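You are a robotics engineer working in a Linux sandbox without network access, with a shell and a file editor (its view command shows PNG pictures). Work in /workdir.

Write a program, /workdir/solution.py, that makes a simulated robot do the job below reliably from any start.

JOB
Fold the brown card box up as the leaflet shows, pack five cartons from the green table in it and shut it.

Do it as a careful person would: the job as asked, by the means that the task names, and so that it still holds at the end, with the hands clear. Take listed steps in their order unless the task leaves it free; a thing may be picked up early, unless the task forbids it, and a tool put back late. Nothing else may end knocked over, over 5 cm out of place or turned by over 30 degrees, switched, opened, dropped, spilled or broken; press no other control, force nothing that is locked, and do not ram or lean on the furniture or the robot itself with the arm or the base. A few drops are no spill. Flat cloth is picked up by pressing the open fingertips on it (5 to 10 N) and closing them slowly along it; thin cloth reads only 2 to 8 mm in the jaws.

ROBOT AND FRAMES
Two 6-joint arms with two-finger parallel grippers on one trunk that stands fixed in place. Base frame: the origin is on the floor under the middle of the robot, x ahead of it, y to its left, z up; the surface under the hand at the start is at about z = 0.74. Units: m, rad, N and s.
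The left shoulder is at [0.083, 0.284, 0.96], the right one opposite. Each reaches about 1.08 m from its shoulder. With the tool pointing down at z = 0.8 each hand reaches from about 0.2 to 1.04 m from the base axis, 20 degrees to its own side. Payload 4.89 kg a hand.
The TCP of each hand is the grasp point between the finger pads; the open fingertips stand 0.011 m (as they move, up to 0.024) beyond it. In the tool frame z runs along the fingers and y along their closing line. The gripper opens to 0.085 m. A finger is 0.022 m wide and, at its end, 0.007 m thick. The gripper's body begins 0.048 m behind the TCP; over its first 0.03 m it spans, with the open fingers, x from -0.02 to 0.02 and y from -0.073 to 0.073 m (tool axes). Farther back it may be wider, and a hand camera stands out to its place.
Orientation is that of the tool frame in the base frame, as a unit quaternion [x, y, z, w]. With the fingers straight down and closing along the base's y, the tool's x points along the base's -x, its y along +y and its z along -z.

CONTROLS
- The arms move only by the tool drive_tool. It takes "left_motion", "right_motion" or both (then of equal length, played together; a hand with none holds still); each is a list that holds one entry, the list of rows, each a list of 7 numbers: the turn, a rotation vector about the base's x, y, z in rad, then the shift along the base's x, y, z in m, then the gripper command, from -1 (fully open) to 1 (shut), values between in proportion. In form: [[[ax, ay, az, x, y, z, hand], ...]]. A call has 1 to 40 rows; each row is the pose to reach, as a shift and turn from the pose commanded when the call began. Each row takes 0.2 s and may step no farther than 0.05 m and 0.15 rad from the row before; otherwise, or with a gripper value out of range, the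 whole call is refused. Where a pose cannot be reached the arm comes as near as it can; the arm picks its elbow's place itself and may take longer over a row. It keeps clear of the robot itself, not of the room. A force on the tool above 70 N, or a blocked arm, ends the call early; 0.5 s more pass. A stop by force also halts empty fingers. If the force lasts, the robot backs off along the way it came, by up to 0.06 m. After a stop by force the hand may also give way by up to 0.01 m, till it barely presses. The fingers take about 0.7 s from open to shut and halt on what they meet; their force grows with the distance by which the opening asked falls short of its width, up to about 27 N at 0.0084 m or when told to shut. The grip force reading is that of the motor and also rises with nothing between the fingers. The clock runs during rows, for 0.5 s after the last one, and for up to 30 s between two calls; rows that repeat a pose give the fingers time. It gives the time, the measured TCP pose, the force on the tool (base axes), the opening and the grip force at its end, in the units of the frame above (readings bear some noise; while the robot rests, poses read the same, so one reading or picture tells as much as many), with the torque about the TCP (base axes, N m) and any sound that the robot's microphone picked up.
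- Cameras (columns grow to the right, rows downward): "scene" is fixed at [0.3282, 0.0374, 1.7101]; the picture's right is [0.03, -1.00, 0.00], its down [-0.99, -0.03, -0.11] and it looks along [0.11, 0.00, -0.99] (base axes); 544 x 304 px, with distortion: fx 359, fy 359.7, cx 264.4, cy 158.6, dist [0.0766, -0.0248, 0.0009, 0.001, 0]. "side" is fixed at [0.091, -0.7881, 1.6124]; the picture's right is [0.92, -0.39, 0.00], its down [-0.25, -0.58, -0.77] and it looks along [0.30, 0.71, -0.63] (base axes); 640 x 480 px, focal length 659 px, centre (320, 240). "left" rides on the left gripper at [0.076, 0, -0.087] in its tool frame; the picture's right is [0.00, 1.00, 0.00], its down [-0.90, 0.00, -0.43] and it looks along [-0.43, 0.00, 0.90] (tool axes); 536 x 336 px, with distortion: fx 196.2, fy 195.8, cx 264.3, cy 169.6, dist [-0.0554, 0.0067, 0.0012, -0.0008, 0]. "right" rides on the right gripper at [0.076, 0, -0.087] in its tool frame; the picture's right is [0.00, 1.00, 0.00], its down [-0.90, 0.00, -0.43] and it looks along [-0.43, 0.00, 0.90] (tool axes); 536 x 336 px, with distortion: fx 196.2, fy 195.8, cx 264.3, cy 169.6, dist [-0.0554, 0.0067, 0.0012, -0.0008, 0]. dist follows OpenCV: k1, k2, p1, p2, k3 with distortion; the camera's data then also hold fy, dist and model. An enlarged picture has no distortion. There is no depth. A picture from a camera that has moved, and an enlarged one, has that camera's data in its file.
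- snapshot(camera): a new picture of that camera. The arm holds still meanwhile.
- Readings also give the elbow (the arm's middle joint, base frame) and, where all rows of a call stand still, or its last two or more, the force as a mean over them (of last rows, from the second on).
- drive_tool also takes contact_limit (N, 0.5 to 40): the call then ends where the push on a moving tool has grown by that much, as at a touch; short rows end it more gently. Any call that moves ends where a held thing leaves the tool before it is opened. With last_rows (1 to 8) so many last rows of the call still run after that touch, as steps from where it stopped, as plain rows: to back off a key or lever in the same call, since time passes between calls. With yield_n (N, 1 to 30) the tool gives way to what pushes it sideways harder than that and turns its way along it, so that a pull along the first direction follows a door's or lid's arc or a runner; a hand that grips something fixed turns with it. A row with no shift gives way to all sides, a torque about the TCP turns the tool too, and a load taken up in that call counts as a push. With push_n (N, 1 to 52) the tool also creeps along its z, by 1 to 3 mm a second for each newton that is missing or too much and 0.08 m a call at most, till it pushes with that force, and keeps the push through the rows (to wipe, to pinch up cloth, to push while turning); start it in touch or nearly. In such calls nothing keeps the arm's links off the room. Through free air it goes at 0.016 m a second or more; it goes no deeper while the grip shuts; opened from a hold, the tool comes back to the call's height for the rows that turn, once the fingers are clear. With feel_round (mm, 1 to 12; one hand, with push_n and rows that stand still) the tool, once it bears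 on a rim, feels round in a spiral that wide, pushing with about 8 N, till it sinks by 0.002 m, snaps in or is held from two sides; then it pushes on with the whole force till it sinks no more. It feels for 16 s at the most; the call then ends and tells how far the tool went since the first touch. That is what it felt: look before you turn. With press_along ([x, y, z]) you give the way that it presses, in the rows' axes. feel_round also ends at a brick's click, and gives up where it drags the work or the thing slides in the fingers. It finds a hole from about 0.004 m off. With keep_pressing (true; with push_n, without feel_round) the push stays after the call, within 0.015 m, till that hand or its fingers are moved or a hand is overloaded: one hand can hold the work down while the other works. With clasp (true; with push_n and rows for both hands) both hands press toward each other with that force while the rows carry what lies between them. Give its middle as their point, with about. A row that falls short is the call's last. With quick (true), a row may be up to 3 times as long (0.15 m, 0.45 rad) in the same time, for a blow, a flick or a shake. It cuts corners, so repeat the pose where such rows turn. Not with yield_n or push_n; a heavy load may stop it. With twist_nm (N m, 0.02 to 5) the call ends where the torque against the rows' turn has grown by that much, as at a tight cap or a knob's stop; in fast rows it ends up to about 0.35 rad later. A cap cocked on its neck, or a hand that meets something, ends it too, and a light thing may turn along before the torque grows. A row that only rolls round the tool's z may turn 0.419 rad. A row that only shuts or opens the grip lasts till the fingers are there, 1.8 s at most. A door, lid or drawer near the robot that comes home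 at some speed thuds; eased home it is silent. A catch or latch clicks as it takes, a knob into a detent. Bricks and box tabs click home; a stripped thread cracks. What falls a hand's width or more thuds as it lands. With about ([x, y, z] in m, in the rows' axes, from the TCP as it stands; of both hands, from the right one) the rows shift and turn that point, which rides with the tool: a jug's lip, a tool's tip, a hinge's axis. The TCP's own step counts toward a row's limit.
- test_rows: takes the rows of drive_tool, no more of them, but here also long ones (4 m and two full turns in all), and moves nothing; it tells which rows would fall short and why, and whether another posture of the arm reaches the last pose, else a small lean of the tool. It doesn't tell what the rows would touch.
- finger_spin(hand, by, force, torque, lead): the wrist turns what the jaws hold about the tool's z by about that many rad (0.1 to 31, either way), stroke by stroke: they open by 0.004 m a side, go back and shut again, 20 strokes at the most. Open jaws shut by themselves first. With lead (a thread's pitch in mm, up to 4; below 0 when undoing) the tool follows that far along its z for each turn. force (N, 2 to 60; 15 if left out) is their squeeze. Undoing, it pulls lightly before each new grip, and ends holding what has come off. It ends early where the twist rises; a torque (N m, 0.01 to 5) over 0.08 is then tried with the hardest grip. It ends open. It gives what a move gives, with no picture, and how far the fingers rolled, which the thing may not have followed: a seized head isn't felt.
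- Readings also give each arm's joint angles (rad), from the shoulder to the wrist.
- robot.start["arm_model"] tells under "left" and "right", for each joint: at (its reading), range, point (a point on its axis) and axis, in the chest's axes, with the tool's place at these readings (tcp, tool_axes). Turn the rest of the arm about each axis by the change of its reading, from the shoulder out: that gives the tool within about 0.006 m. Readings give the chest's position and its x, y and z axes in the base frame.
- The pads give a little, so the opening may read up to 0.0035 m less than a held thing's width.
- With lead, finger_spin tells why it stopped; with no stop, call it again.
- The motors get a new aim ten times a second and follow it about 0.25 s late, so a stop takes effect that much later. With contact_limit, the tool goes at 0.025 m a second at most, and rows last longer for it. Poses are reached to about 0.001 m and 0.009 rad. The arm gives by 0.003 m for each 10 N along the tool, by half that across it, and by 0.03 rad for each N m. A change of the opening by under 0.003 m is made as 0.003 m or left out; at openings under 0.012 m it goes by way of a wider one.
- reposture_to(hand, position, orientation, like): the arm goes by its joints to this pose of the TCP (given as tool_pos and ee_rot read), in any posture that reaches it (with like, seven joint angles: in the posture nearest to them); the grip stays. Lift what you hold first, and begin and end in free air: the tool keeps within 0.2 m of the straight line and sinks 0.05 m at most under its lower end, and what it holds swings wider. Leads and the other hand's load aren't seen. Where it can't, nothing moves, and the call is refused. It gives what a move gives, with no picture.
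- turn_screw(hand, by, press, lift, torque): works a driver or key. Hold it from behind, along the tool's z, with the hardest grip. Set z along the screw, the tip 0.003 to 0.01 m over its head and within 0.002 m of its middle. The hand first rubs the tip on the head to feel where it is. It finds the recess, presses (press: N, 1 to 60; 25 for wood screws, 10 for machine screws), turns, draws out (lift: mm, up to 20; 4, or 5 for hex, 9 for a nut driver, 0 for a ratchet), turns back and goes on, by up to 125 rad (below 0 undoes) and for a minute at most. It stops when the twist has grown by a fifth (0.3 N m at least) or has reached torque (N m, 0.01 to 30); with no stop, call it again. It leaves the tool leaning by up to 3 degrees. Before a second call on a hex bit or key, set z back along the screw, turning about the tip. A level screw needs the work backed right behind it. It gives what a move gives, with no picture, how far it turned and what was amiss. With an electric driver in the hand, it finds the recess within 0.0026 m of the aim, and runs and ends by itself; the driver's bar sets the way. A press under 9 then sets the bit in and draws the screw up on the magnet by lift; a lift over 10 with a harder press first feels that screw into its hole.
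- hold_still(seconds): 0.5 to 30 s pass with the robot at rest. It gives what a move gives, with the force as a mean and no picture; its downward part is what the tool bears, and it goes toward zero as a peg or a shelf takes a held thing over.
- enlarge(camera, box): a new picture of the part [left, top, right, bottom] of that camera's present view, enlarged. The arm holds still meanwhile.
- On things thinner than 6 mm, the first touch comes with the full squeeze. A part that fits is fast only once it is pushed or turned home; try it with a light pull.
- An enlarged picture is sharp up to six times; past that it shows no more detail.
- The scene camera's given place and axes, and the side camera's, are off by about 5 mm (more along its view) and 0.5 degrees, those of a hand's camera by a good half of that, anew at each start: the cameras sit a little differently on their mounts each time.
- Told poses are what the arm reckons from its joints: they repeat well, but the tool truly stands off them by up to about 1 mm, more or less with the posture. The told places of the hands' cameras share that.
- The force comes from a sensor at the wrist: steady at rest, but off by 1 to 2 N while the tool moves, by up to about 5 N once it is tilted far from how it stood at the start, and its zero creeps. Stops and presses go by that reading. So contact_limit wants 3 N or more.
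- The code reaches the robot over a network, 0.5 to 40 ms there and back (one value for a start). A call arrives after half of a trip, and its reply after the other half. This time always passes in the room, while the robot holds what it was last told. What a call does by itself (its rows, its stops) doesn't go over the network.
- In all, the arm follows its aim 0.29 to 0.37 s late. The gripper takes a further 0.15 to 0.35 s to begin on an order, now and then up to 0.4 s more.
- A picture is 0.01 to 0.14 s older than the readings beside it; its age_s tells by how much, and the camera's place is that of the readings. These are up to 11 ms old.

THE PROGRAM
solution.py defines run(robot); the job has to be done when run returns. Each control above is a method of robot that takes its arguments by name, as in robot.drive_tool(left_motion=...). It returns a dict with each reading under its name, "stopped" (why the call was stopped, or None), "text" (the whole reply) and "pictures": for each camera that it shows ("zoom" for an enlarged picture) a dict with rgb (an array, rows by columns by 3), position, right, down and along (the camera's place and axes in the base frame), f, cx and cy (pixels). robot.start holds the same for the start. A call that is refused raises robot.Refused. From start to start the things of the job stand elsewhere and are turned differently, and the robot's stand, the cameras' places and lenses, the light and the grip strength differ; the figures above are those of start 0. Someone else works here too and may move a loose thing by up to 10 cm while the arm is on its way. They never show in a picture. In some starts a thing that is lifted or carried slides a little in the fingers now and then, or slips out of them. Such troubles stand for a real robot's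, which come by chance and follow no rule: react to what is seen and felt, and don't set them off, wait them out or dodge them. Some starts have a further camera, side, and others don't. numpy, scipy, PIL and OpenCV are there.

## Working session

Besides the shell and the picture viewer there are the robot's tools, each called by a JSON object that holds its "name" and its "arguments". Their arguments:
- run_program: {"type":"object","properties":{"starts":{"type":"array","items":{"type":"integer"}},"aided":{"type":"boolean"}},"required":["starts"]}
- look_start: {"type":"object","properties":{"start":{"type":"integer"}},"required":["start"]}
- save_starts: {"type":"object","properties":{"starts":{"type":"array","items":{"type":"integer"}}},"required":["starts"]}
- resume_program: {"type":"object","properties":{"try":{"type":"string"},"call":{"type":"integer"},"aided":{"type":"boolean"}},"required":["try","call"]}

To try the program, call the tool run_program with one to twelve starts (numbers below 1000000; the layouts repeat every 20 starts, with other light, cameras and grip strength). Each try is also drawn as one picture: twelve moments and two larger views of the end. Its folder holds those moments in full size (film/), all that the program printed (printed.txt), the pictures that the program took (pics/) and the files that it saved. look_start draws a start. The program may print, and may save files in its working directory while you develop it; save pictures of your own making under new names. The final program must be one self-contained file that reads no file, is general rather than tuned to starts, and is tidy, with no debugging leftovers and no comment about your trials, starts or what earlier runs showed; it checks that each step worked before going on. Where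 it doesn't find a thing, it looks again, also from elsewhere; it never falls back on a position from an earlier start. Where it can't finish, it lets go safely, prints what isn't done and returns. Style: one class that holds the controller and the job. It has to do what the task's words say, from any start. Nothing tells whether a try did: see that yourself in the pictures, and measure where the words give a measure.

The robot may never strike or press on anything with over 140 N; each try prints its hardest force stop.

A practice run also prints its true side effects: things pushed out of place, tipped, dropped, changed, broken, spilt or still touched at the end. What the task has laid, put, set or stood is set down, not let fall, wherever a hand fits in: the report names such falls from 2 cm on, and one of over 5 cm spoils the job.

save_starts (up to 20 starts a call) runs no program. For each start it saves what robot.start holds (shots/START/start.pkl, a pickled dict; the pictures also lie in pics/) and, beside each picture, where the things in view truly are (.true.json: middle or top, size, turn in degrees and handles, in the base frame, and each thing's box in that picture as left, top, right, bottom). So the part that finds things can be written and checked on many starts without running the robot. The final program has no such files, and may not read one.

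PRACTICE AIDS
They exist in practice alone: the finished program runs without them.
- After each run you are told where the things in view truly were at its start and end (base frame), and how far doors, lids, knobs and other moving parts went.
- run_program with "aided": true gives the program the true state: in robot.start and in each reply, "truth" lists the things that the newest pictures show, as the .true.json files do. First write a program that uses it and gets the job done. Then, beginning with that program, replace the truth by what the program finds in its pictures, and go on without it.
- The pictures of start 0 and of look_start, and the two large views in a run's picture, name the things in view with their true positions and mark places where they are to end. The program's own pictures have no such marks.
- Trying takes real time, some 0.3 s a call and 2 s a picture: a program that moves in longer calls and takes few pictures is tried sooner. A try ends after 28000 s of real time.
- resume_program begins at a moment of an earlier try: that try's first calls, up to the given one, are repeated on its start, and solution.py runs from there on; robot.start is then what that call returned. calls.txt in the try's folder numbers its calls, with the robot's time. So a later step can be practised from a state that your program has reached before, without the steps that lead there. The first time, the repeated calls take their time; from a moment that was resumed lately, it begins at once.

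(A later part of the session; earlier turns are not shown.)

```bash
cd /workdir && ls && wc -l parts/*.py
```

```text
__pycache__
col0.py
core.py
dev.py
e1.py
e10.py
e11.py
e12.py
e13.py
e14.py
e15.py
e16.py
e2.py
e3.py
e4.py
e5.py
e6.py
e7.py
e8.py
e9.py
ed.py
geo0.py
lg
lib.py
m1.png
m2.png
mk.sh
mk2.sh
mk3.py
mont.py
off.py
ops.py
ortho.npy
ortho0.py
ot1.py
ot2.py
ot3.py
ot4.py
parts
pics
runs
shots
solution.py
start0
top0.py
vt1.py
vt2.py
vt3.py
x1.py
   97 parts/p0_head.py
  197 parts/p1_motion.py
  226 parts/p2_vision.py
  103 parts/p3_look.py
  301 parts/p4_fold.py
  228 parts/p5_job.py
 1152 total
```

```bash
cd /workdir && cat parts/p0_head.py parts/p1_motion.py
```

```text
"""Fold a flat card box, pack five cartons in it and shut it.

Lengths are in mm and fold angles in degrees. The box frame (a, v, z) has its origin on the table under the
middle of the box's floor; a runs along the box and v toward its lid.
"""
import re

import cv2
import numpy as np
from scipy.optimize import least_squares
from scipy.spatial.distance import cdist
from scipy.spatial.transform import Rotation

HANDS = ('left', 'right')
A, V, UP = np.eye(3)
TOOL_DOWN = Rotation.from_quat([0, 1, 0, 0])
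CARD = 2.8
MID = CARD / 2
CARTON = np.array([80., 23., 23.])
# Where along the box each carton is set down, with room for the fingers, and where it is then slid to.
SLOTS = ((-62, -62), (-24, -24), (14.5, 0), (38.5, 23.5), (62, 62))
# Outline of the shut fingers' end: (half width across the pads, half thickness, height over the tip).
FINGER_END = np.array([(6.5, 5.8, 0), (9.7, 5.8, 1.3), (11, 5.8, 4.5), (7, 10.8, 6.5), (7, 12.8, 11.5)])


def sind(angle):
    return np.sin(np.radians(angle))


def cosd(angle):
    return np.cos(np.radians(angle))


def wrap(angle, period=2 * np.pi):
    return (angle + period / 2) % period - period / 2


def unit(vector):
    return vector / np.linalg.norm(vector)


def yawed(angle):
    return Rotation.from_euler('z', angle)


def other(hand):
    return HANDS[hand == 'left']


def tip_reach(opening):
    """How far the fingertips stand beyond the TCP at this jaw opening."""
    return np.sqrt(57.2 ** 2 - (opening / 2 - 6) ** 2) - 33


def blank_panels():
    """Name: (parent, direction away from the parent, place of the crease, convex outlines in the flat blank)."""
    def both(*points):
        return [*points, *[(-a, v) for a, v in points[::-1]]]

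    tabs = [[(k * 36, -148), (k * 71, -148), (k * 69, -151.6), (k * 38, -151.6)] for k in (1, -1)]
    panels = {
        'floor': (None, V, 0, [both((96.5, -54.6), (96.5, 54.5))]),
        'front': ('floor', -V, 54.6, [both((98, -100), (98, -54.6))]),
        'top': ('front', -V, 100, [both((94, -106.4), (94, -100))]),
        'inner': ('top', -V, 106.4, [both((91, -148.6), (91, -106.4)), *tabs]),
        'back': ('floor', V, 54.5, [both((96.5, 54.5), (96.5, 99.6))]),
        'lid': ('back', V, 99.6, [both((92.5, 99.6), (92.5, 198.5))]),
        'flap': ('lid', V, 198.5, [both((87, 198.5), (75.5, 236))]),
    }
    wing = [(92.2, 192.5), (129, 178), (129, 147.5), (122, 133), (114, 121), (107, 113), (100, 108), (92.2, 106.5)]
    for k in (1, -1):
        side = [(96.5, -51.5), (141.5, -51.5), (141.5, 51.5), (96.5, 51.5)]
        panels['side', k] = ('floor', k * A, 96.5, [[(k * a, v) for a, v in side]])
        panels['wing', k] = ('lid', k * A, 92.2, [[(k * a, v) for a, v in wing]])
        for j, end in ((-1, 109), (1, 104.5)):
            ear = [(100, 51.1), (139.7, 51.1), (139.7, end - 20), (130, end), (100, end)]
            panels['ear', k, j] = (('side', k), j * V, 51.1, [[(k * a, j * v) for a, v in ear]])
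    return panels


def prism(outline, height):
    return np.array([(a, v, z) for z in (0, height) for a, v in outline], float)


PANELS = blank_panels()
SIDES, EARS, WINGS = ([name for name in PANELS if name[0] == kind] for kind in ('side', 'ear', 'wing'))
PLATES = [(name, prism(outline, CARD)) for name, panel in PANELS.items() for outline in panel[3]]
CARTON_SOLID = prism(np.array([(1, 1), (-1, 1), (-1, -1), (1, -1)]) * CARTON[:2] / 2, CARTON[2])


class Failed(Exception):
    """A step did not go as planned."""


class BoxPacker:
    """The controller, the vision and the job. A pose is (TCP position, rotation, jaw opening)."""

    def __init__(self, robot):
        self.robot = robot
        self.reply = robot.start
        self.goal = {hand: (*self.measured(hand), min(85., self.opening(hand))) for hand in HANDS}
        self.aim = dict(self.goal)
        self.heard = ''
        self.carrier = None
        self.mount = {camera: np.zeros(6) for camera in ('scene', *HANDS)}
        self.cast = {camera: np.float32([68, 85, 60]) for camera in self.mount}
        self.table = 740.
        self.front_edge = self.ends = self.table_y = self.back_limit = self.work_place = None
        self.place = np.array([500., 0., 0.])
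        self.fold = {}
        self.springy = set()
        self.cartons = []
        self.packed = []

    # ------------------------------------------------------------------ readings and frames

    def measured(self, hand):
        return np.array(self.reply[hand + '_tool_pos']) * 1e3, Rotation.from_quat(self.reply[hand + '_ee_rot'])

    def opening(self, hand):
        return self.reply[hand + '_gripper_width'] * 1e3

    def force(self, hand):
        """The force on a hand, in the box's axes."""
        return yawed(-self.place[2]).apply(self.reply[hand + '_wrist_force'])

    def tip_height(self, hand):
        position, rotation = self.measured(hand)
        return position[2] + rotation.apply(UP)[2] * tip_reach(self.opening(hand)) - self.table

    def way(self, direction):
        """A direction of the box frame in the base frame."""
        return yawed(self.place[2]).apply(direction)

    def in_box_frame(self, place):
        """Where a place (x, y, yaw) on the table lies as seen from the box."""
        return np.r_[yawed(-self.place[2]).apply([*(place - self.place)[:2], 0])[:2], place[2] - self.place[2]]

    def hand_on(self, side):
        return 'left' if self.way(side)[1] > 0 else 'right'

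    @staticmethod
    def arm_heading(hand, position):
        """The heading of the arm's plane with the tool at this position."""
        side = 1 if hand == 'left' else -1
        reach = position[:2] - [60, 420 * side]
        return np.arctan2(reach[1], reach[0]) + side * np.arcsin(min(1, 134 / np.linalg.norm(reach)))

    def tilt_and_heading(self, hand, pose):
        """A tool rotation as its tilt from upright and a heading that keeps within the wrist's range."""
        shaft = -pose[1].apply(UP)
        axis = np.cross(UP, shaft)
        size = np.linalg.norm(axis)
        tilt = axis / max(size, 1e-9) * np.arctan2(size, shaft[2])
        nose = -(Rotation.from_rotvec(-tilt) * pose[1]).apply(A)
        arm = self.arm_heading(hand, pose[0])
        return np.r_[tilt, arm + wrap(np.arctan2(nose[1], nose[0]) - arm)]

    def wrist_roll(self, hand, pose):
        return abs(self.tilt_and_heading(hand, pose)[3] - self.arm_heading(hand, pose[0]))

    # ------------------------------------------------------------------ poses

    def tool(self, camera_side, lean_side=V, lean=0.):
        """The rotation with the hand's camera toward one side of the box and the wrist leaning toward a side."""
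        side = self.way(camera_side)
        upright = yawed(np.arctan2(side[1], side[0]) - np.pi) * TOOL_DOWN
        return Rotation.from_rotvec(np.cross(UP, self.way(lean_side)) * np.radians(lean)) * upright

    def leaning(self, hand, side, lean):
        """The rotation whose jaws close toward a side and that leans that way, with the least wrist roll."""
        return min((self.tool(k * np.cross(side, UP), side, lean) for k in (1, -1)),
                   key=lambda rotation: self.wrist_roll(hand, self.at(40 * V, rotation)))

    def at(self, point, rotation, opening=0., finger=None):
        """The pose with the middle of the fingertips, or the pad of the finger on that side, at a point."""
        across = 0 if finger is None else np.sign(rotation.apply(V) @ self.way(finger)) * opening / 2
        tip = self.placed(np.asarray(point, float), self.place)
        return tip - rotation.apply([0, across, tip_reach(opening)]), rotation, opening

    def touching(self, point, normal, rotation, opening=0., finger=None):
        """The pose in which the fingers' end, centred over a point of a face, just touches that face."""
        x, y, z = rotation.inv().apply(self.way(normal))
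        return self.at(point + normal * max(FINGER_END @ [abs(x), abs(y), z]), rotation, opening, finger)

    def upright(self, place, height, opening):
        """The pose with the fingertips straight down at a height over a place (x, y, heading) on the table."""
        return np.r_[place[:2], self.table + height + tip_reach(opening)], yawed(place[2]) * TOOL_DOWN, opening

    def shifted(self, hand, shift, opening=None):
        position, rotation, present = self.goal[hand]
        return position + self.way(shift), rotation, present if opening is None else opening

    def lookout(self, hand, ahead=0.):
        return self.upright((420 + ahead, 450 if hand == 'left' else -450, 0), 220, 85)

    @staticmethod
    def carried(pose, start, end):
        """A pose as it goes along with a thing from one place on the table to another."""
        turn = yawed(end[2] - start[2])
        return turn.apply(pose[0] - [*start[:2], 0]) + [*end[:2], 0], turn * pose[1], pose[2]

    # ------------------------------------------------------------------ motion

    def rows_through(self, ways, step):
        """For each hand, the poses of the rows that lead through its waypoints, in step with the other hand."""
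        rows = {hand: [self.goal[hand]] for hand in ways}
        for i in range(max(map(len, ways.values()))):
            legs = {hand: (rows[hand][-1], way[min(i, len(way) - 1)]) for hand, way in ways.items()}
            turns = {hand: [self.tilt_and_heading(hand, pose) for pose in leg] for hand, leg in legs.items()}
            count = int(np.ceil(max(0.5, *[np.linalg.norm(b[0] - a[0]) / step for a, b in legs.values()],
                                    *[np.linalg.norm(b - a) / 0.13 for a, b in turns.values()]) - 1e-6))
            for hand, (first, last) in legs.items():
                for t in np.arange(1, count + 1) / count:
                    turn = turns[hand][0] * (1 - t) + turns[hand][1] * t
                    rotation = Rotation.from_rotvec(turn[:3]) * yawed(turn[3]) * TOOL_DOWN
                    rows[hand].append((first[0] * (1 - t) + last[0] * t, rotation, last[2]))
        return {hand: poses[1:] for hand, poses in rows.items()}

    def drive(self, rows, **options):
        """One drive call through up to 40 poses a hand."""
        def row(hand, pose):
            turn = (pose[1] * self.aim[hand][1].inv()).as_rotvec()
            return [*map(float, turn), *map(float, (pose[0] - self.aim[hand][0]) / 1e3), float(1 - pose[2] / 42.5)]

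        try:
            self.reply = self.robot.drive_tool(
                **{hand + '_motion': [[row(hand, pose) for pose in poses]] for hand, poses in rows.items()}, **options)
        except self.robot.Refused as refusal:
            raise Failed(f'a move was refused: {refusal}') from None
        self.heard += self.reply['text']
        for hand, poses in rows.items():
            self.aim[hand] = self.goal[hand] = poses[-1]

    def go(self, ways, step=40., wait=0., **options):
        """Move hands through their waypoints, at most step mm a row, and rest there for wait seconds."""
        rows = self.rows_through({hand: way if isinstance(way, list) else [way] for hand, way in ways.items()}, step)
        rows = {hand: poses + poses[-1:] * round(wait / 0.2) for hand, poses in rows.items()}
        while count := min(40, *map(len, rows.values())):
            pressing = {hand: [self.goal[hand]] * count for hand in HANDS if self.aim[hand] is not self.goal[hand]}
            self.drive({**pressing, **{hand: poses[:count] for hand, poses in rows.items()}}, **options)
            stop = self.reply['stopped']
            if stop and 'left the tool' in stop and not self.carrier:
                count = int(re.search(r'row (\d+)', stop).group(1))
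                self.aim = {hand: (*self.measured(hand), self.goal[hand][2]) for hand in HANDS}
            elif stop or 'out of reach' in self.reply['text']:
                self.take_stand()
                if stop and 'contact_limit' in options and 'left the tool' not in stop:
                    return
                raise Failed(stop or 'a pose is out of reach')
            rows = {hand: poses[count:] for hand, poses in rows.items()}

    def take_stand(self):
        """Go on from where the hands really are."""
        self.goal = {hand: (*self.measured(hand), self.goal[hand][2]) for hand in HANDS}
        self.aim = dict(self.goal)

    def rest(self, seconds):
        self.reply = self.robot.hold_still(seconds=seconds)

    def hover(self, poses, height=110.):
        """Rise, cross at a height that clears the box, and stop above the poses with the jaws set."""
        def raised(pose):
            return np.r_[pose[0][:2], max(pose[0][2], self.table + height + tip_reach(0))], *pose[1:]

        height = max(height, np.vstack(self.box_plates(self.fold))[:, 2].max() + 22)
        jaws_move = any(abs(pose[2] - self.goal[hand][2]) > 10 for hand, pose in poses.items())
        self.go({hand: [raised(self.goal[hand]), raised(pose)] for hand, pose in poses.items()}, wait=0.4 + 0.4 * jaws_move)

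    def descend(self, poses):
        """Come straight down to the poses; fails at a touch."""
        self.go({hand: [(np.r_[pose[0][:2], self.goal[hand][0][2]], *pose[1:]), pose] for hand, pose in poses.items()},
                step=10, contact_limit=8)
        if self.reply['stopped']:
            raise Failed('a hand met something on its way down')

    def press(self, hand, depth):
        """Hold the card down: the arm's give makes the force, and its sideways part is taken off again."""
        free = self.force(hand)
        self.go({hand: self.shifted(hand, -depth * UP)}, step=4)
        push = self.force(hand) - free
        if push[2] < 12:
            raise Failed('the hand found nothing to hold down')
        self.go({hand: self.shifted(hand, push * [0.3, 0.3, 0])})

    def release(self, hand):
        self.go({hand: self.shifted(hand, 22 * UP)}, step=5)

    def retreat(self):
        """Let go of any card and lift both hands clear."""
        self.go({hand: self.shifted(hand, 3 * UP, max(self.goal[hand][2], 12)) for hand in HANDS}, wait=1)
        self.go({hand: self.shifted(hand, UP * max(0, 150 - self.tip_height(hand))) for hand in HANDS}, step=15, wait=1)
        self.take_stand()
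```

```bash
cd /workdir && cat parts/p2_vision.py
```

```text
    # ------------------------------------------------------------------ pictures

    def view(self, camera, picture=None):
        """A picture with its camera's data, its colours scaled so that the table reads (1, 1, 1)."""
        picture = picture or self.robot.snapshot(camera=camera)['pictures'][camera]
        rgb = picture['rgb'].astype(np.float32) + 1
        soft = cv2.GaussianBlur(rgb, (0, 0), 1)
        green = (soft[..., 0] < 0.94 * soft[..., 1]) & (soft[..., 2] < 0.88 * soft[..., 1])
        if green.mean() > 0.03:
            self.cast[camera] = np.median(soft[green] / soft[green][:, 1:2], axis=0) * np.median(soft[green][:, 1])
        return dict(picture, camera=camera, rgb=rgb / self.cast[camera], position=np.array(picture['position']) * 1e3,
                    axes=np.array([picture['right'], picture['down'], picture['along']]).T)

    @staticmethod
    def colours(rgb):
        """Masks of table green, card brown and carton red among scaled colours."""
        red, blue = np.log(rgb[..., 0] / rgb[..., 1]), np.log(rgb[..., 2] / rgb[..., 1])
        return ((rgb[..., 0] > 0.25) & (abs(red) < 0.17) & (abs(blue) < 0.16),
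                (rgb[..., 0] > 0.6) & (abs(red - 0.49) < 0.17) & (abs(blue + 0.09) < 0.12),
                (rgb[..., 0] > 0.7) & (red > 0.68) & (blue > -0.14))

    def eye(self, view):
        """The camera's place and axes, with the correction found for its mount."""
        mount = self.mount[view['camera']]
        return (view['position'] + view['axes'] @ mount[:3],
                view['axes'] @ Rotation.from_rotvec(mount[3:]).as_matrix())

    def project(self, view, points):
        position, axes = self.eye(view)
        q = (points - position) @ axes
        x, y = np.moveaxis(q[..., :2] / np.maximum(q[..., 2:], 5), -1, 0)
        k1, k2, p1, p2, k3 = view.get('dist', np.zeros(5))
        r = np.minimum(x * x + y * y, 3.5)
        gain = 1 + r * (k1 + r * (k2 + r * k3))
        x, y = x * gain + 2 * p1 * x * y + p2 * (r + 2 * x * x), y * gain + p1 * (r + 2 * y * y) + 2 * p2 * x * y
        return np.stack([view['cx'] + view['f'] * x, view['cy'] + view.get('fy', view['f']) * y], -1)

    @staticmethod
    def sample(view, pixels):
        """The colours at an array of pixel places; black outside the picture."""
        return cv2.remap(view['rgb'], pixels.astype(np.float32), None, cv2.INTER_LINEAR, borderValue=(0.01,) * 3)

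    def level_grid(self, middle, half, cell, height=0.):
        x, y = (np.arange(-h, h + cell / 2, cell) + m for m, h in zip(middle, half))
        return np.stack(np.meshgrid(x, y, [self.table + height], indexing='ij'), -1)[:, :, 0]

    def plan_view(self, view, middle, half, cell, height=0.):
        """The picture laid onto a level grid: the grid's points and their colours."""
        grid = self.level_grid(middle, half, cell, height)
        return grid, self.sample(view, self.project(view, grid))

    @staticmethod
    def cover(solids, grid):
        """The cells of a level grid that lie under convex solids."""
        mask = np.zeros(grid.shape[:2], np.uint8)
        for solid in solids:
            corners = (solid - grid[0, 0])[:, 1::-1] / (grid[1, 0, 0] - grid[0, 0, 0])
            cv2.fillConvexPoly(mask, cv2.convexHull(np.round(corners * 16).astype(np.int32)), 1, shift=4)
        return mask

    def distance_from(self, solids, grid):
        return cv2.distanceTransform(1 - self.cover(solids, grid), cv2.DIST_L2, 5) * (grid[1, 0, 0] - grid[0, 0, 0])

    def shadow(self, view, solids, grid):
        """The cells of a level grid that convex solids hide from a camera."""
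        position = self.eye(view)[0]
        rays = [solid - position for solid in solids]
        return self.cover([position + ray * (grid[0, 0, 2] - position[2]) / np.minimum(ray[:, 2:], -5) for ray in rays], grid)

    # ------------------------------------------------------------------ models and their fit

    def placed(self, points, place):
        """Points of a thing that lies at place (x, y, yaw) on the table, in the base frame."""
        c, s = np.cos(place[2]), np.sin(place[2])
        return points @ np.array([[c, s, 0], [-s, c, 0], [0, 0, 1]]) + [place[0], place[1], self.table]

    @staticmethod
    def box_plates(fold):
        """The corners of each plate of the box, in the box frame, at these fold angles."""
        maps = {None: (np.eye(3), np.zeros(3))}
        for name, (parent, out, distance, _) in PANELS.items():
            angle, crease = fold.get(name, 0), out * distance + UP * MID
            turn = (np.eye(3) + (cosd(angle) - 1) * (np.outer(out, out) + np.outer(UP, UP))
                    + sind(angle) * (np.outer(UP, out) - np.outer(out, UP)))
            matrix, shift = maps[parent]
            maps[name] = matrix @ turn, matrix @ (crease - turn @ crease) + shift
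        return [corners @ maps[name][0].T + maps[name][1] for name, corners in PLATES]

    def outline(self, view, place):
        """Points on the outline of the box's settled panels as a camera sees it, and its normals in the picture."""
        position, axes = self.eye(view)
        hulls, points, ahead, outside = [], [], [], []
        for solid, (name, _) in zip(self.box_plates(self.fold), PLATES):
            q = (self.placed(solid, place) - position) @ axes
            if q[:, 2].min() < 10:
                continue
            flat = q[:, :2] / q[:, 2:]
            order = cv2.convexHull(flat.astype(np.float32), returnPoints=False)[:, 0]
            sides = np.roll(flat[order], -1, 0) - flat[order]
            normals = sides[:, ::-1] * [1, -1] / np.maximum(np.linalg.norm(sides, axis=1), 1e-9)[:, None]
            hulls.append((normals, (normals * flat[order]).sum(1)))
            for first, second, normal in zip(order, np.roll(order, -1), normals):
                length = np.linalg.norm(solid[second] - solid[first])
                for t in np.arange(3, length - 2.5, 4) / length if name not in self.springy else ():
                    seen = q[first] + (q[second] - q[first]) * t
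                    points.append(solid[first] + (solid[second] - solid[first]) * t)
                    ahead.append(points[-1] + (solid[second] - solid[first]) / length)
                    outside.append(seen[:2] / seen[2] + np.outer([2.5, 6], normal) / seen[2])
        if not points:
            return np.zeros((0, 3)), np.zeros((0, 2))
        covered = np.any([(np.array(outside) @ normals.T < offsets).all(2).any(1) for normals, offsets in hulls], 0)
        points, ahead = np.array(points)[~covered], np.array(ahead)[~covered]
        along = self.project(view, self.placed(ahead, place)) - self.project(view, self.placed(points, place))
        return points, along[:, ::-1] * [1, -1] / np.maximum(np.linalg.norm(along, axis=1), 1e-9)[:, None]

    def card_edges(self, view, pixels, normals, reach):
        """Along each normal, where brown gives way to green, and whether such a place was found."""
        steps = np.arange(-reach - 3, reach + 3.1, 0.5)
        rgb = self.sample(view, pixels[:, None] + steps[:, None] * normals[:, None])
        green, brown, _ = self.colours(rgb)
        level = rgb[..., 0] - rgb[..., 1]
        fall = (level[:, 4:-8] + level[:, 5:-7] - level[:, 7:-5] - level[:, 8:-4])
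        best = np.where(brown[:, :-12] & green[:, 12:], fall, 0)[:, 1:-1].argmax(1) + 1
        before, peak, after = (fall[np.arange(len(best)), best + i] for i in (-1, 0, 1))
        found = (brown[:, :-12] & green[:, 12:])[np.arange(len(best)), best] & (peak > np.maximum(before, after))
        offsets = steps[best + 6] + 0.25 * (after - before) / np.maximum(2 * peak - before - after, 1e-3)
        return pixels + normals * offsets[:, None], found

    def agreement(self, views, place):
        """The share of the box's outline that pictures bear out, along that axis of the box where it is least."""
        right, wrong = np.zeros(2), np.zeros(2)
        for view in views:
            points, normals = self.outline(view, place)
            if len(points):
                pixels, *moved = (self.project(view, self.placed(points + way, place)) for way in (0, A, V))
                weights = np.square(((moved - pixels) * normals).sum(2))
                weights /= weights.sum(0) + 1e-6
                green, brown, _ = self.colours(self.sample(view, pixels[:, None] + [[-4], [4]] * normals[:, None]))
                right += weights @ (brown[:, 0] & green[:, 1])
                wrong += weights @ (green[:, 0] | brown[:, 1])
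        return min(right / (right + wrong + 2))

    def fit_box(self, views, place, calibrate=(), reaches=(12, 6, 3)):
        """Fit the box's place, and the mounts of the cameras to calibrate, to its outline in the pictures."""
        def misses(x):
            self.mount.update(zip(calibrate, x[3:].reshape(-1, 6)))
            return np.concatenate([((self.project(view, self.placed(points, x)) - edges) * normals).sum(1)
                                   for view, points, edges, normals in marks] + [0.5 * x[3:] / scales[3:]])

        scales = np.array([1, 1, 0.005] + [3, 3, 3, 0.005, 0.005, 0.005] * len(calibrate))
        x = np.concatenate([place, *[self.mount[camera] for camera in calibrate]])
        for reach in reaches:
            marks = []
            for view in views:
                points, normals = self.outline(view, x)
                if len(points):
                    edges, found = self.card_edges(view, self.project(view, self.placed(points, x)), normals, reach)
                    marks.append((view, points[found], edges[found], normals[found]))
            if sum(len(mark[1]) for mark in marks) < 25:
                break
            x = least_squares(misses, x, x_scale=scales, loss='soft_l1', f_scale=0.5, max_nfev=25).x
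        return x[:3]

    def match(self, view, grid, votes, solids, place, yaws, half):
        """The score and place at which a thing best covers the votes for it, with votes against it all round."""
        cell = grid[1, 0, 0] - grid[0, 0, 0]
        patch = self.level_grid(place[:2], (half, half), cell, grid[0, 0, 2] - self.table)
        best = []
        for yaw in yaws:
            inside = self.shadow(view, [self.placed(solid, (*place[:2], yaw)) for solid in solids], patch)
            ring = cv2.dilate(inside, np.ones((9, 9), np.uint8)) - inside
            score = cv2.matchTemplate(votes, np.float32(inside / inside.sum() - ring / ring.sum()), cv2.TM_CCORR) / 2
            row, column = np.array(np.unravel_index(score.argmax(), score.shape)) + len(patch) // 2
            best.append((score.max(), *grid[row, column, :2], yaw))
        return max(best)[0], np.array(max(best)[1:])

    def search_box(self, view):
        """The place at which the box best matches the brown in a picture."""
        grid, rgb = self.plan_view(view, (520, 0), (560, 640), 4)
        green, brown, _ = self.colours(rgb)
        place = self.place
        for _ in range(2):
            place = self.match(view, grid, np.float32(brown) - green, self.box_plates(self.fold), place,
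                               np.radians(np.arange(0, 360, 4)), 280)[1]
        return place

    def match_carton(self, view, place, reach, turn, cell):
        """The score and place of the carton that lies within reach and turn of a place."""
        grid, rgb = self.plan_view(view, place[:2], (64 + reach, 64 + reach), cell, 12)
        green, brown, red = self.colours(rgb)
        votes = np.float32(np.select([red, green, brown, rgb[..., 0] > 1.3], [1, -1, -0.4, 0.8]))
        yaws = place[2] + np.radians(np.arange(-turn, turn + 1, 2 * cell))
        return self.match(view, grid, votes, [CARTON_SOLID], place, yaws, 64)

    def cartons_in(self, view):
        """The scores and places of the cartons that a picture shows."""
        grid, rgb = self.plan_view(view, (540, 0), (400, 680), 2, 12)
        red = cv2.blur(np.float32(self.colours(rgb)[2]), (9, 9))
        found = []
        while red.max() > 0.3:
            peak = grid[np.unravel_index(red.argmax(), red.shape)]
            red[np.linalg.norm(grid - peak, axis=2) < 20] = 0
            score, place = self.match_carton(view, (*peak[:2], 0), 32, 90, 2)
            if score > 0.45:
                found.append((score, place))
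                cover = self.shadow(view, [self.placed(CARTON_SOLID, place)], grid)
                red[cv2.dilate(cover, np.ones((7, 7), np.uint8)) > 0] = 0
        return found

    def map_table(self, views):
        """Find the table's front edge and ends, and how far the room behind the box reaches."""
        greens = []
        for view in views:
            grid, rgb = self.plan_view(view, (560, 0), (440, 880), 4)
            green = self.colours(cv2.GaussianBlur(rgb, (0, 0), 0.8))[0]
            greens.append(cv2.morphologyEx(np.uint8(green), cv2.MORPH_OPEN, np.ones((3, 3), np.uint8)))
        green = np.any(greens, axis=0)
        x, y = grid[:, 0, 0], grid[0, :, 1]
        self.front_edge = x[green.sum(1) > 25][0]
        self.ends = y[green.sum(0) > 15][[0, -1]]
        box = self.shadow(views[0], [self.placed(solid, self.place) for solid in self.box_plates(self.fold)], grid)
        blocked = ~green & (cv2.dilate(box, np.ones((9, 9), np.uint8)) == 0) & (x > self.front_edge + 150)[:, None]
        blocked = cv2.morphologyEx(np.uint8(blocked), cv2.MORPH_OPEN, np.ones((25, 25), np.uint8))
        self.back_limit = np.where(blocked, x[:, None], x[-1]).min(0)
        self.table_y = y
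```

```bash
cd /workdir && cat parts/p3_look.py
```

```text
    # ------------------------------------------------------------------ looking

    def survey(self, ahead=0.):
        """Pictures of the whole table, with both hands out of the way."""
        self.hover({hand: self.lookout(hand, ahead) for hand in HANDS})
        return [self.view(camera) for camera in self.mount]

    def find_box(self):
        """Search the whole table for the box."""
        for ahead in (0, 90, -70):
            views = self.survey(ahead)
            for view in views:
                place = self.fit_box([view], self.search_box(view), reaches=(8, 5, 3))
                if self.agreement([view], place) > 0.6:
                    self.place = place
                    return views
        raise Failed('the box is not to be seen')

    def find_cartons(self, views):
        """Note the cartons that lie outside the box, as the best of the pictures shows each."""
        def spine(place):
            return self.placed(np.outer([-30, -15, 0, 15, 30], A), place)

        self.cartons = []
        for _, place in sorted((found for view in views for found in self.cartons_in(view)), key=lambda f: -f[0]):
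            inside = 'inner' in self.fold and all(abs(self.in_box_frame(place)[:2]) < (96, 52))
            if not inside and all(cdist(spine(place), spine(known)).min() > 17 for known in self.cartons):
                self.cartons.append(place)

    def track(self, views):
        """Correct the box's place from close pictures; fails if the box is not about where it was."""
        place = self.fit_box(views, self.place)
        if self.agreement(views, place) < 0.55 or np.linalg.norm((place - self.place)[:2]) > 25 or abs(place[2] - self.place[2]) > 0.06:
            raise Failed('the box has moved')
        self.place = place

    def approach(self, poses, height=110.):
        """Bring the hands over their poses at the box, look again, and come down."""
        self.hover(poses, height)
        before = self.place
        self.track([self.view(hand) for hand in poses])
        self.descend({hand: self.carried(pose, before, self.place) for hand, pose in poses.items()})

    def feel_table(self):
        """Find the table's height by a touch on the blank."""
        hand = 'left' if self.place[1] > 0 else 'right'
        self.approach({hand: self.at(18 * UP, TOOL_DOWN)})
        self.go({hand: self.shifted(hand, -36 * UP)}, step=1.5, contact_limit=5)
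        if not self.reply['stopped']:
            raise Failed('the table was not felt')
        self.go({hand: self.shifted(hand, -2 * UP)}, step=1, wait=0.4)
        self.table += self.tip_height(hand) - CARD

    def calibrate(self):
        """Find how the cameras sit on their mounts, from views of the flat blank from all round."""
        self.mount = {camera: np.zeros(6) for camera in self.mount}
        views = self.find_box()
        self.map_table(views)
        views = views[:1]
        middle = self.placed(42 * V, self.place)
        middle[0] = min(middle[0], self.back_limit[abs(self.table_y - middle[1]) < 200].min() - 200)
        for hand in HANDS:
            for roll, height in ((0, 90), (1.7, 150), (-1.7, 150)):
                pose = self.upright((*middle[:2], self.arm_heading(hand, middle) + roll), height, 85)
                self.hover({hand: pose, other(hand): self.lookout(other(hand))}, 90)
                views.append(self.view(hand))
            self.hover({hand: self.lookout(hand)})
        self.place = self.fit_box(views, self.place, tuple(self.mount), (14, 9, 5, 3))
        for view in views:
            if self.agreement([view], self.place) < 0.7:
                raise Failed('the views of the blank disagree')
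        place = self.place
        self.feel_table()
        self.fit_box(views, place, tuple(self.mount), (5, 3))

    def overhead(self):
        """A picture from straight over the box, after which the box's place is up to date."""
        hand = self.hand_on(-V)
        rotation = min((self.tool(side, side, -15) for side in (A, -A)),
                       key=lambda rotation: self.wrist_roll(hand, self.at(60 * V, rotation)))
        position = self.placed(60 * V + 280 * UP, self.place) - rotation.apply([76, 0, -87])
        self.hover({other(hand): self.lookout(other(hand))})
        self.hover({hand: (position, rotation, 0.)})
        view = self.view(hand)
        self.track([view])
        return view

    def measure(self, view, ranges):
        """Find the fold angles, within their ranges, at which the box best covers the brown in a picture."""
        grid, rgb = self.plan_view(view, self.placed(42 * V, self.place)[:2], (300, 300), 1.5)
        green, brown, _ = self.colours(rgb)
        votes = np.float32(brown) - green
        expected = dict(self.fold)

        def score(name, angle):
            solids = [self.placed(solid, self.place) for solid in self.box_plates({**self.fold, name: angle})]
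            return votes[self.shadow(view, solids, grid) > 0].sum() - 0.3 * abs(angle - expected.get(name, 0))

        for _ in range(2):
            for name, (low, high) in ranges.items():
                rough = max(np.arange(low, high + 1, 6), key=lambda angle: score(name, angle))
                self.fold[name] = max(rough + np.arange(-4, 5), key=lambda angle: score(name, angle))
```

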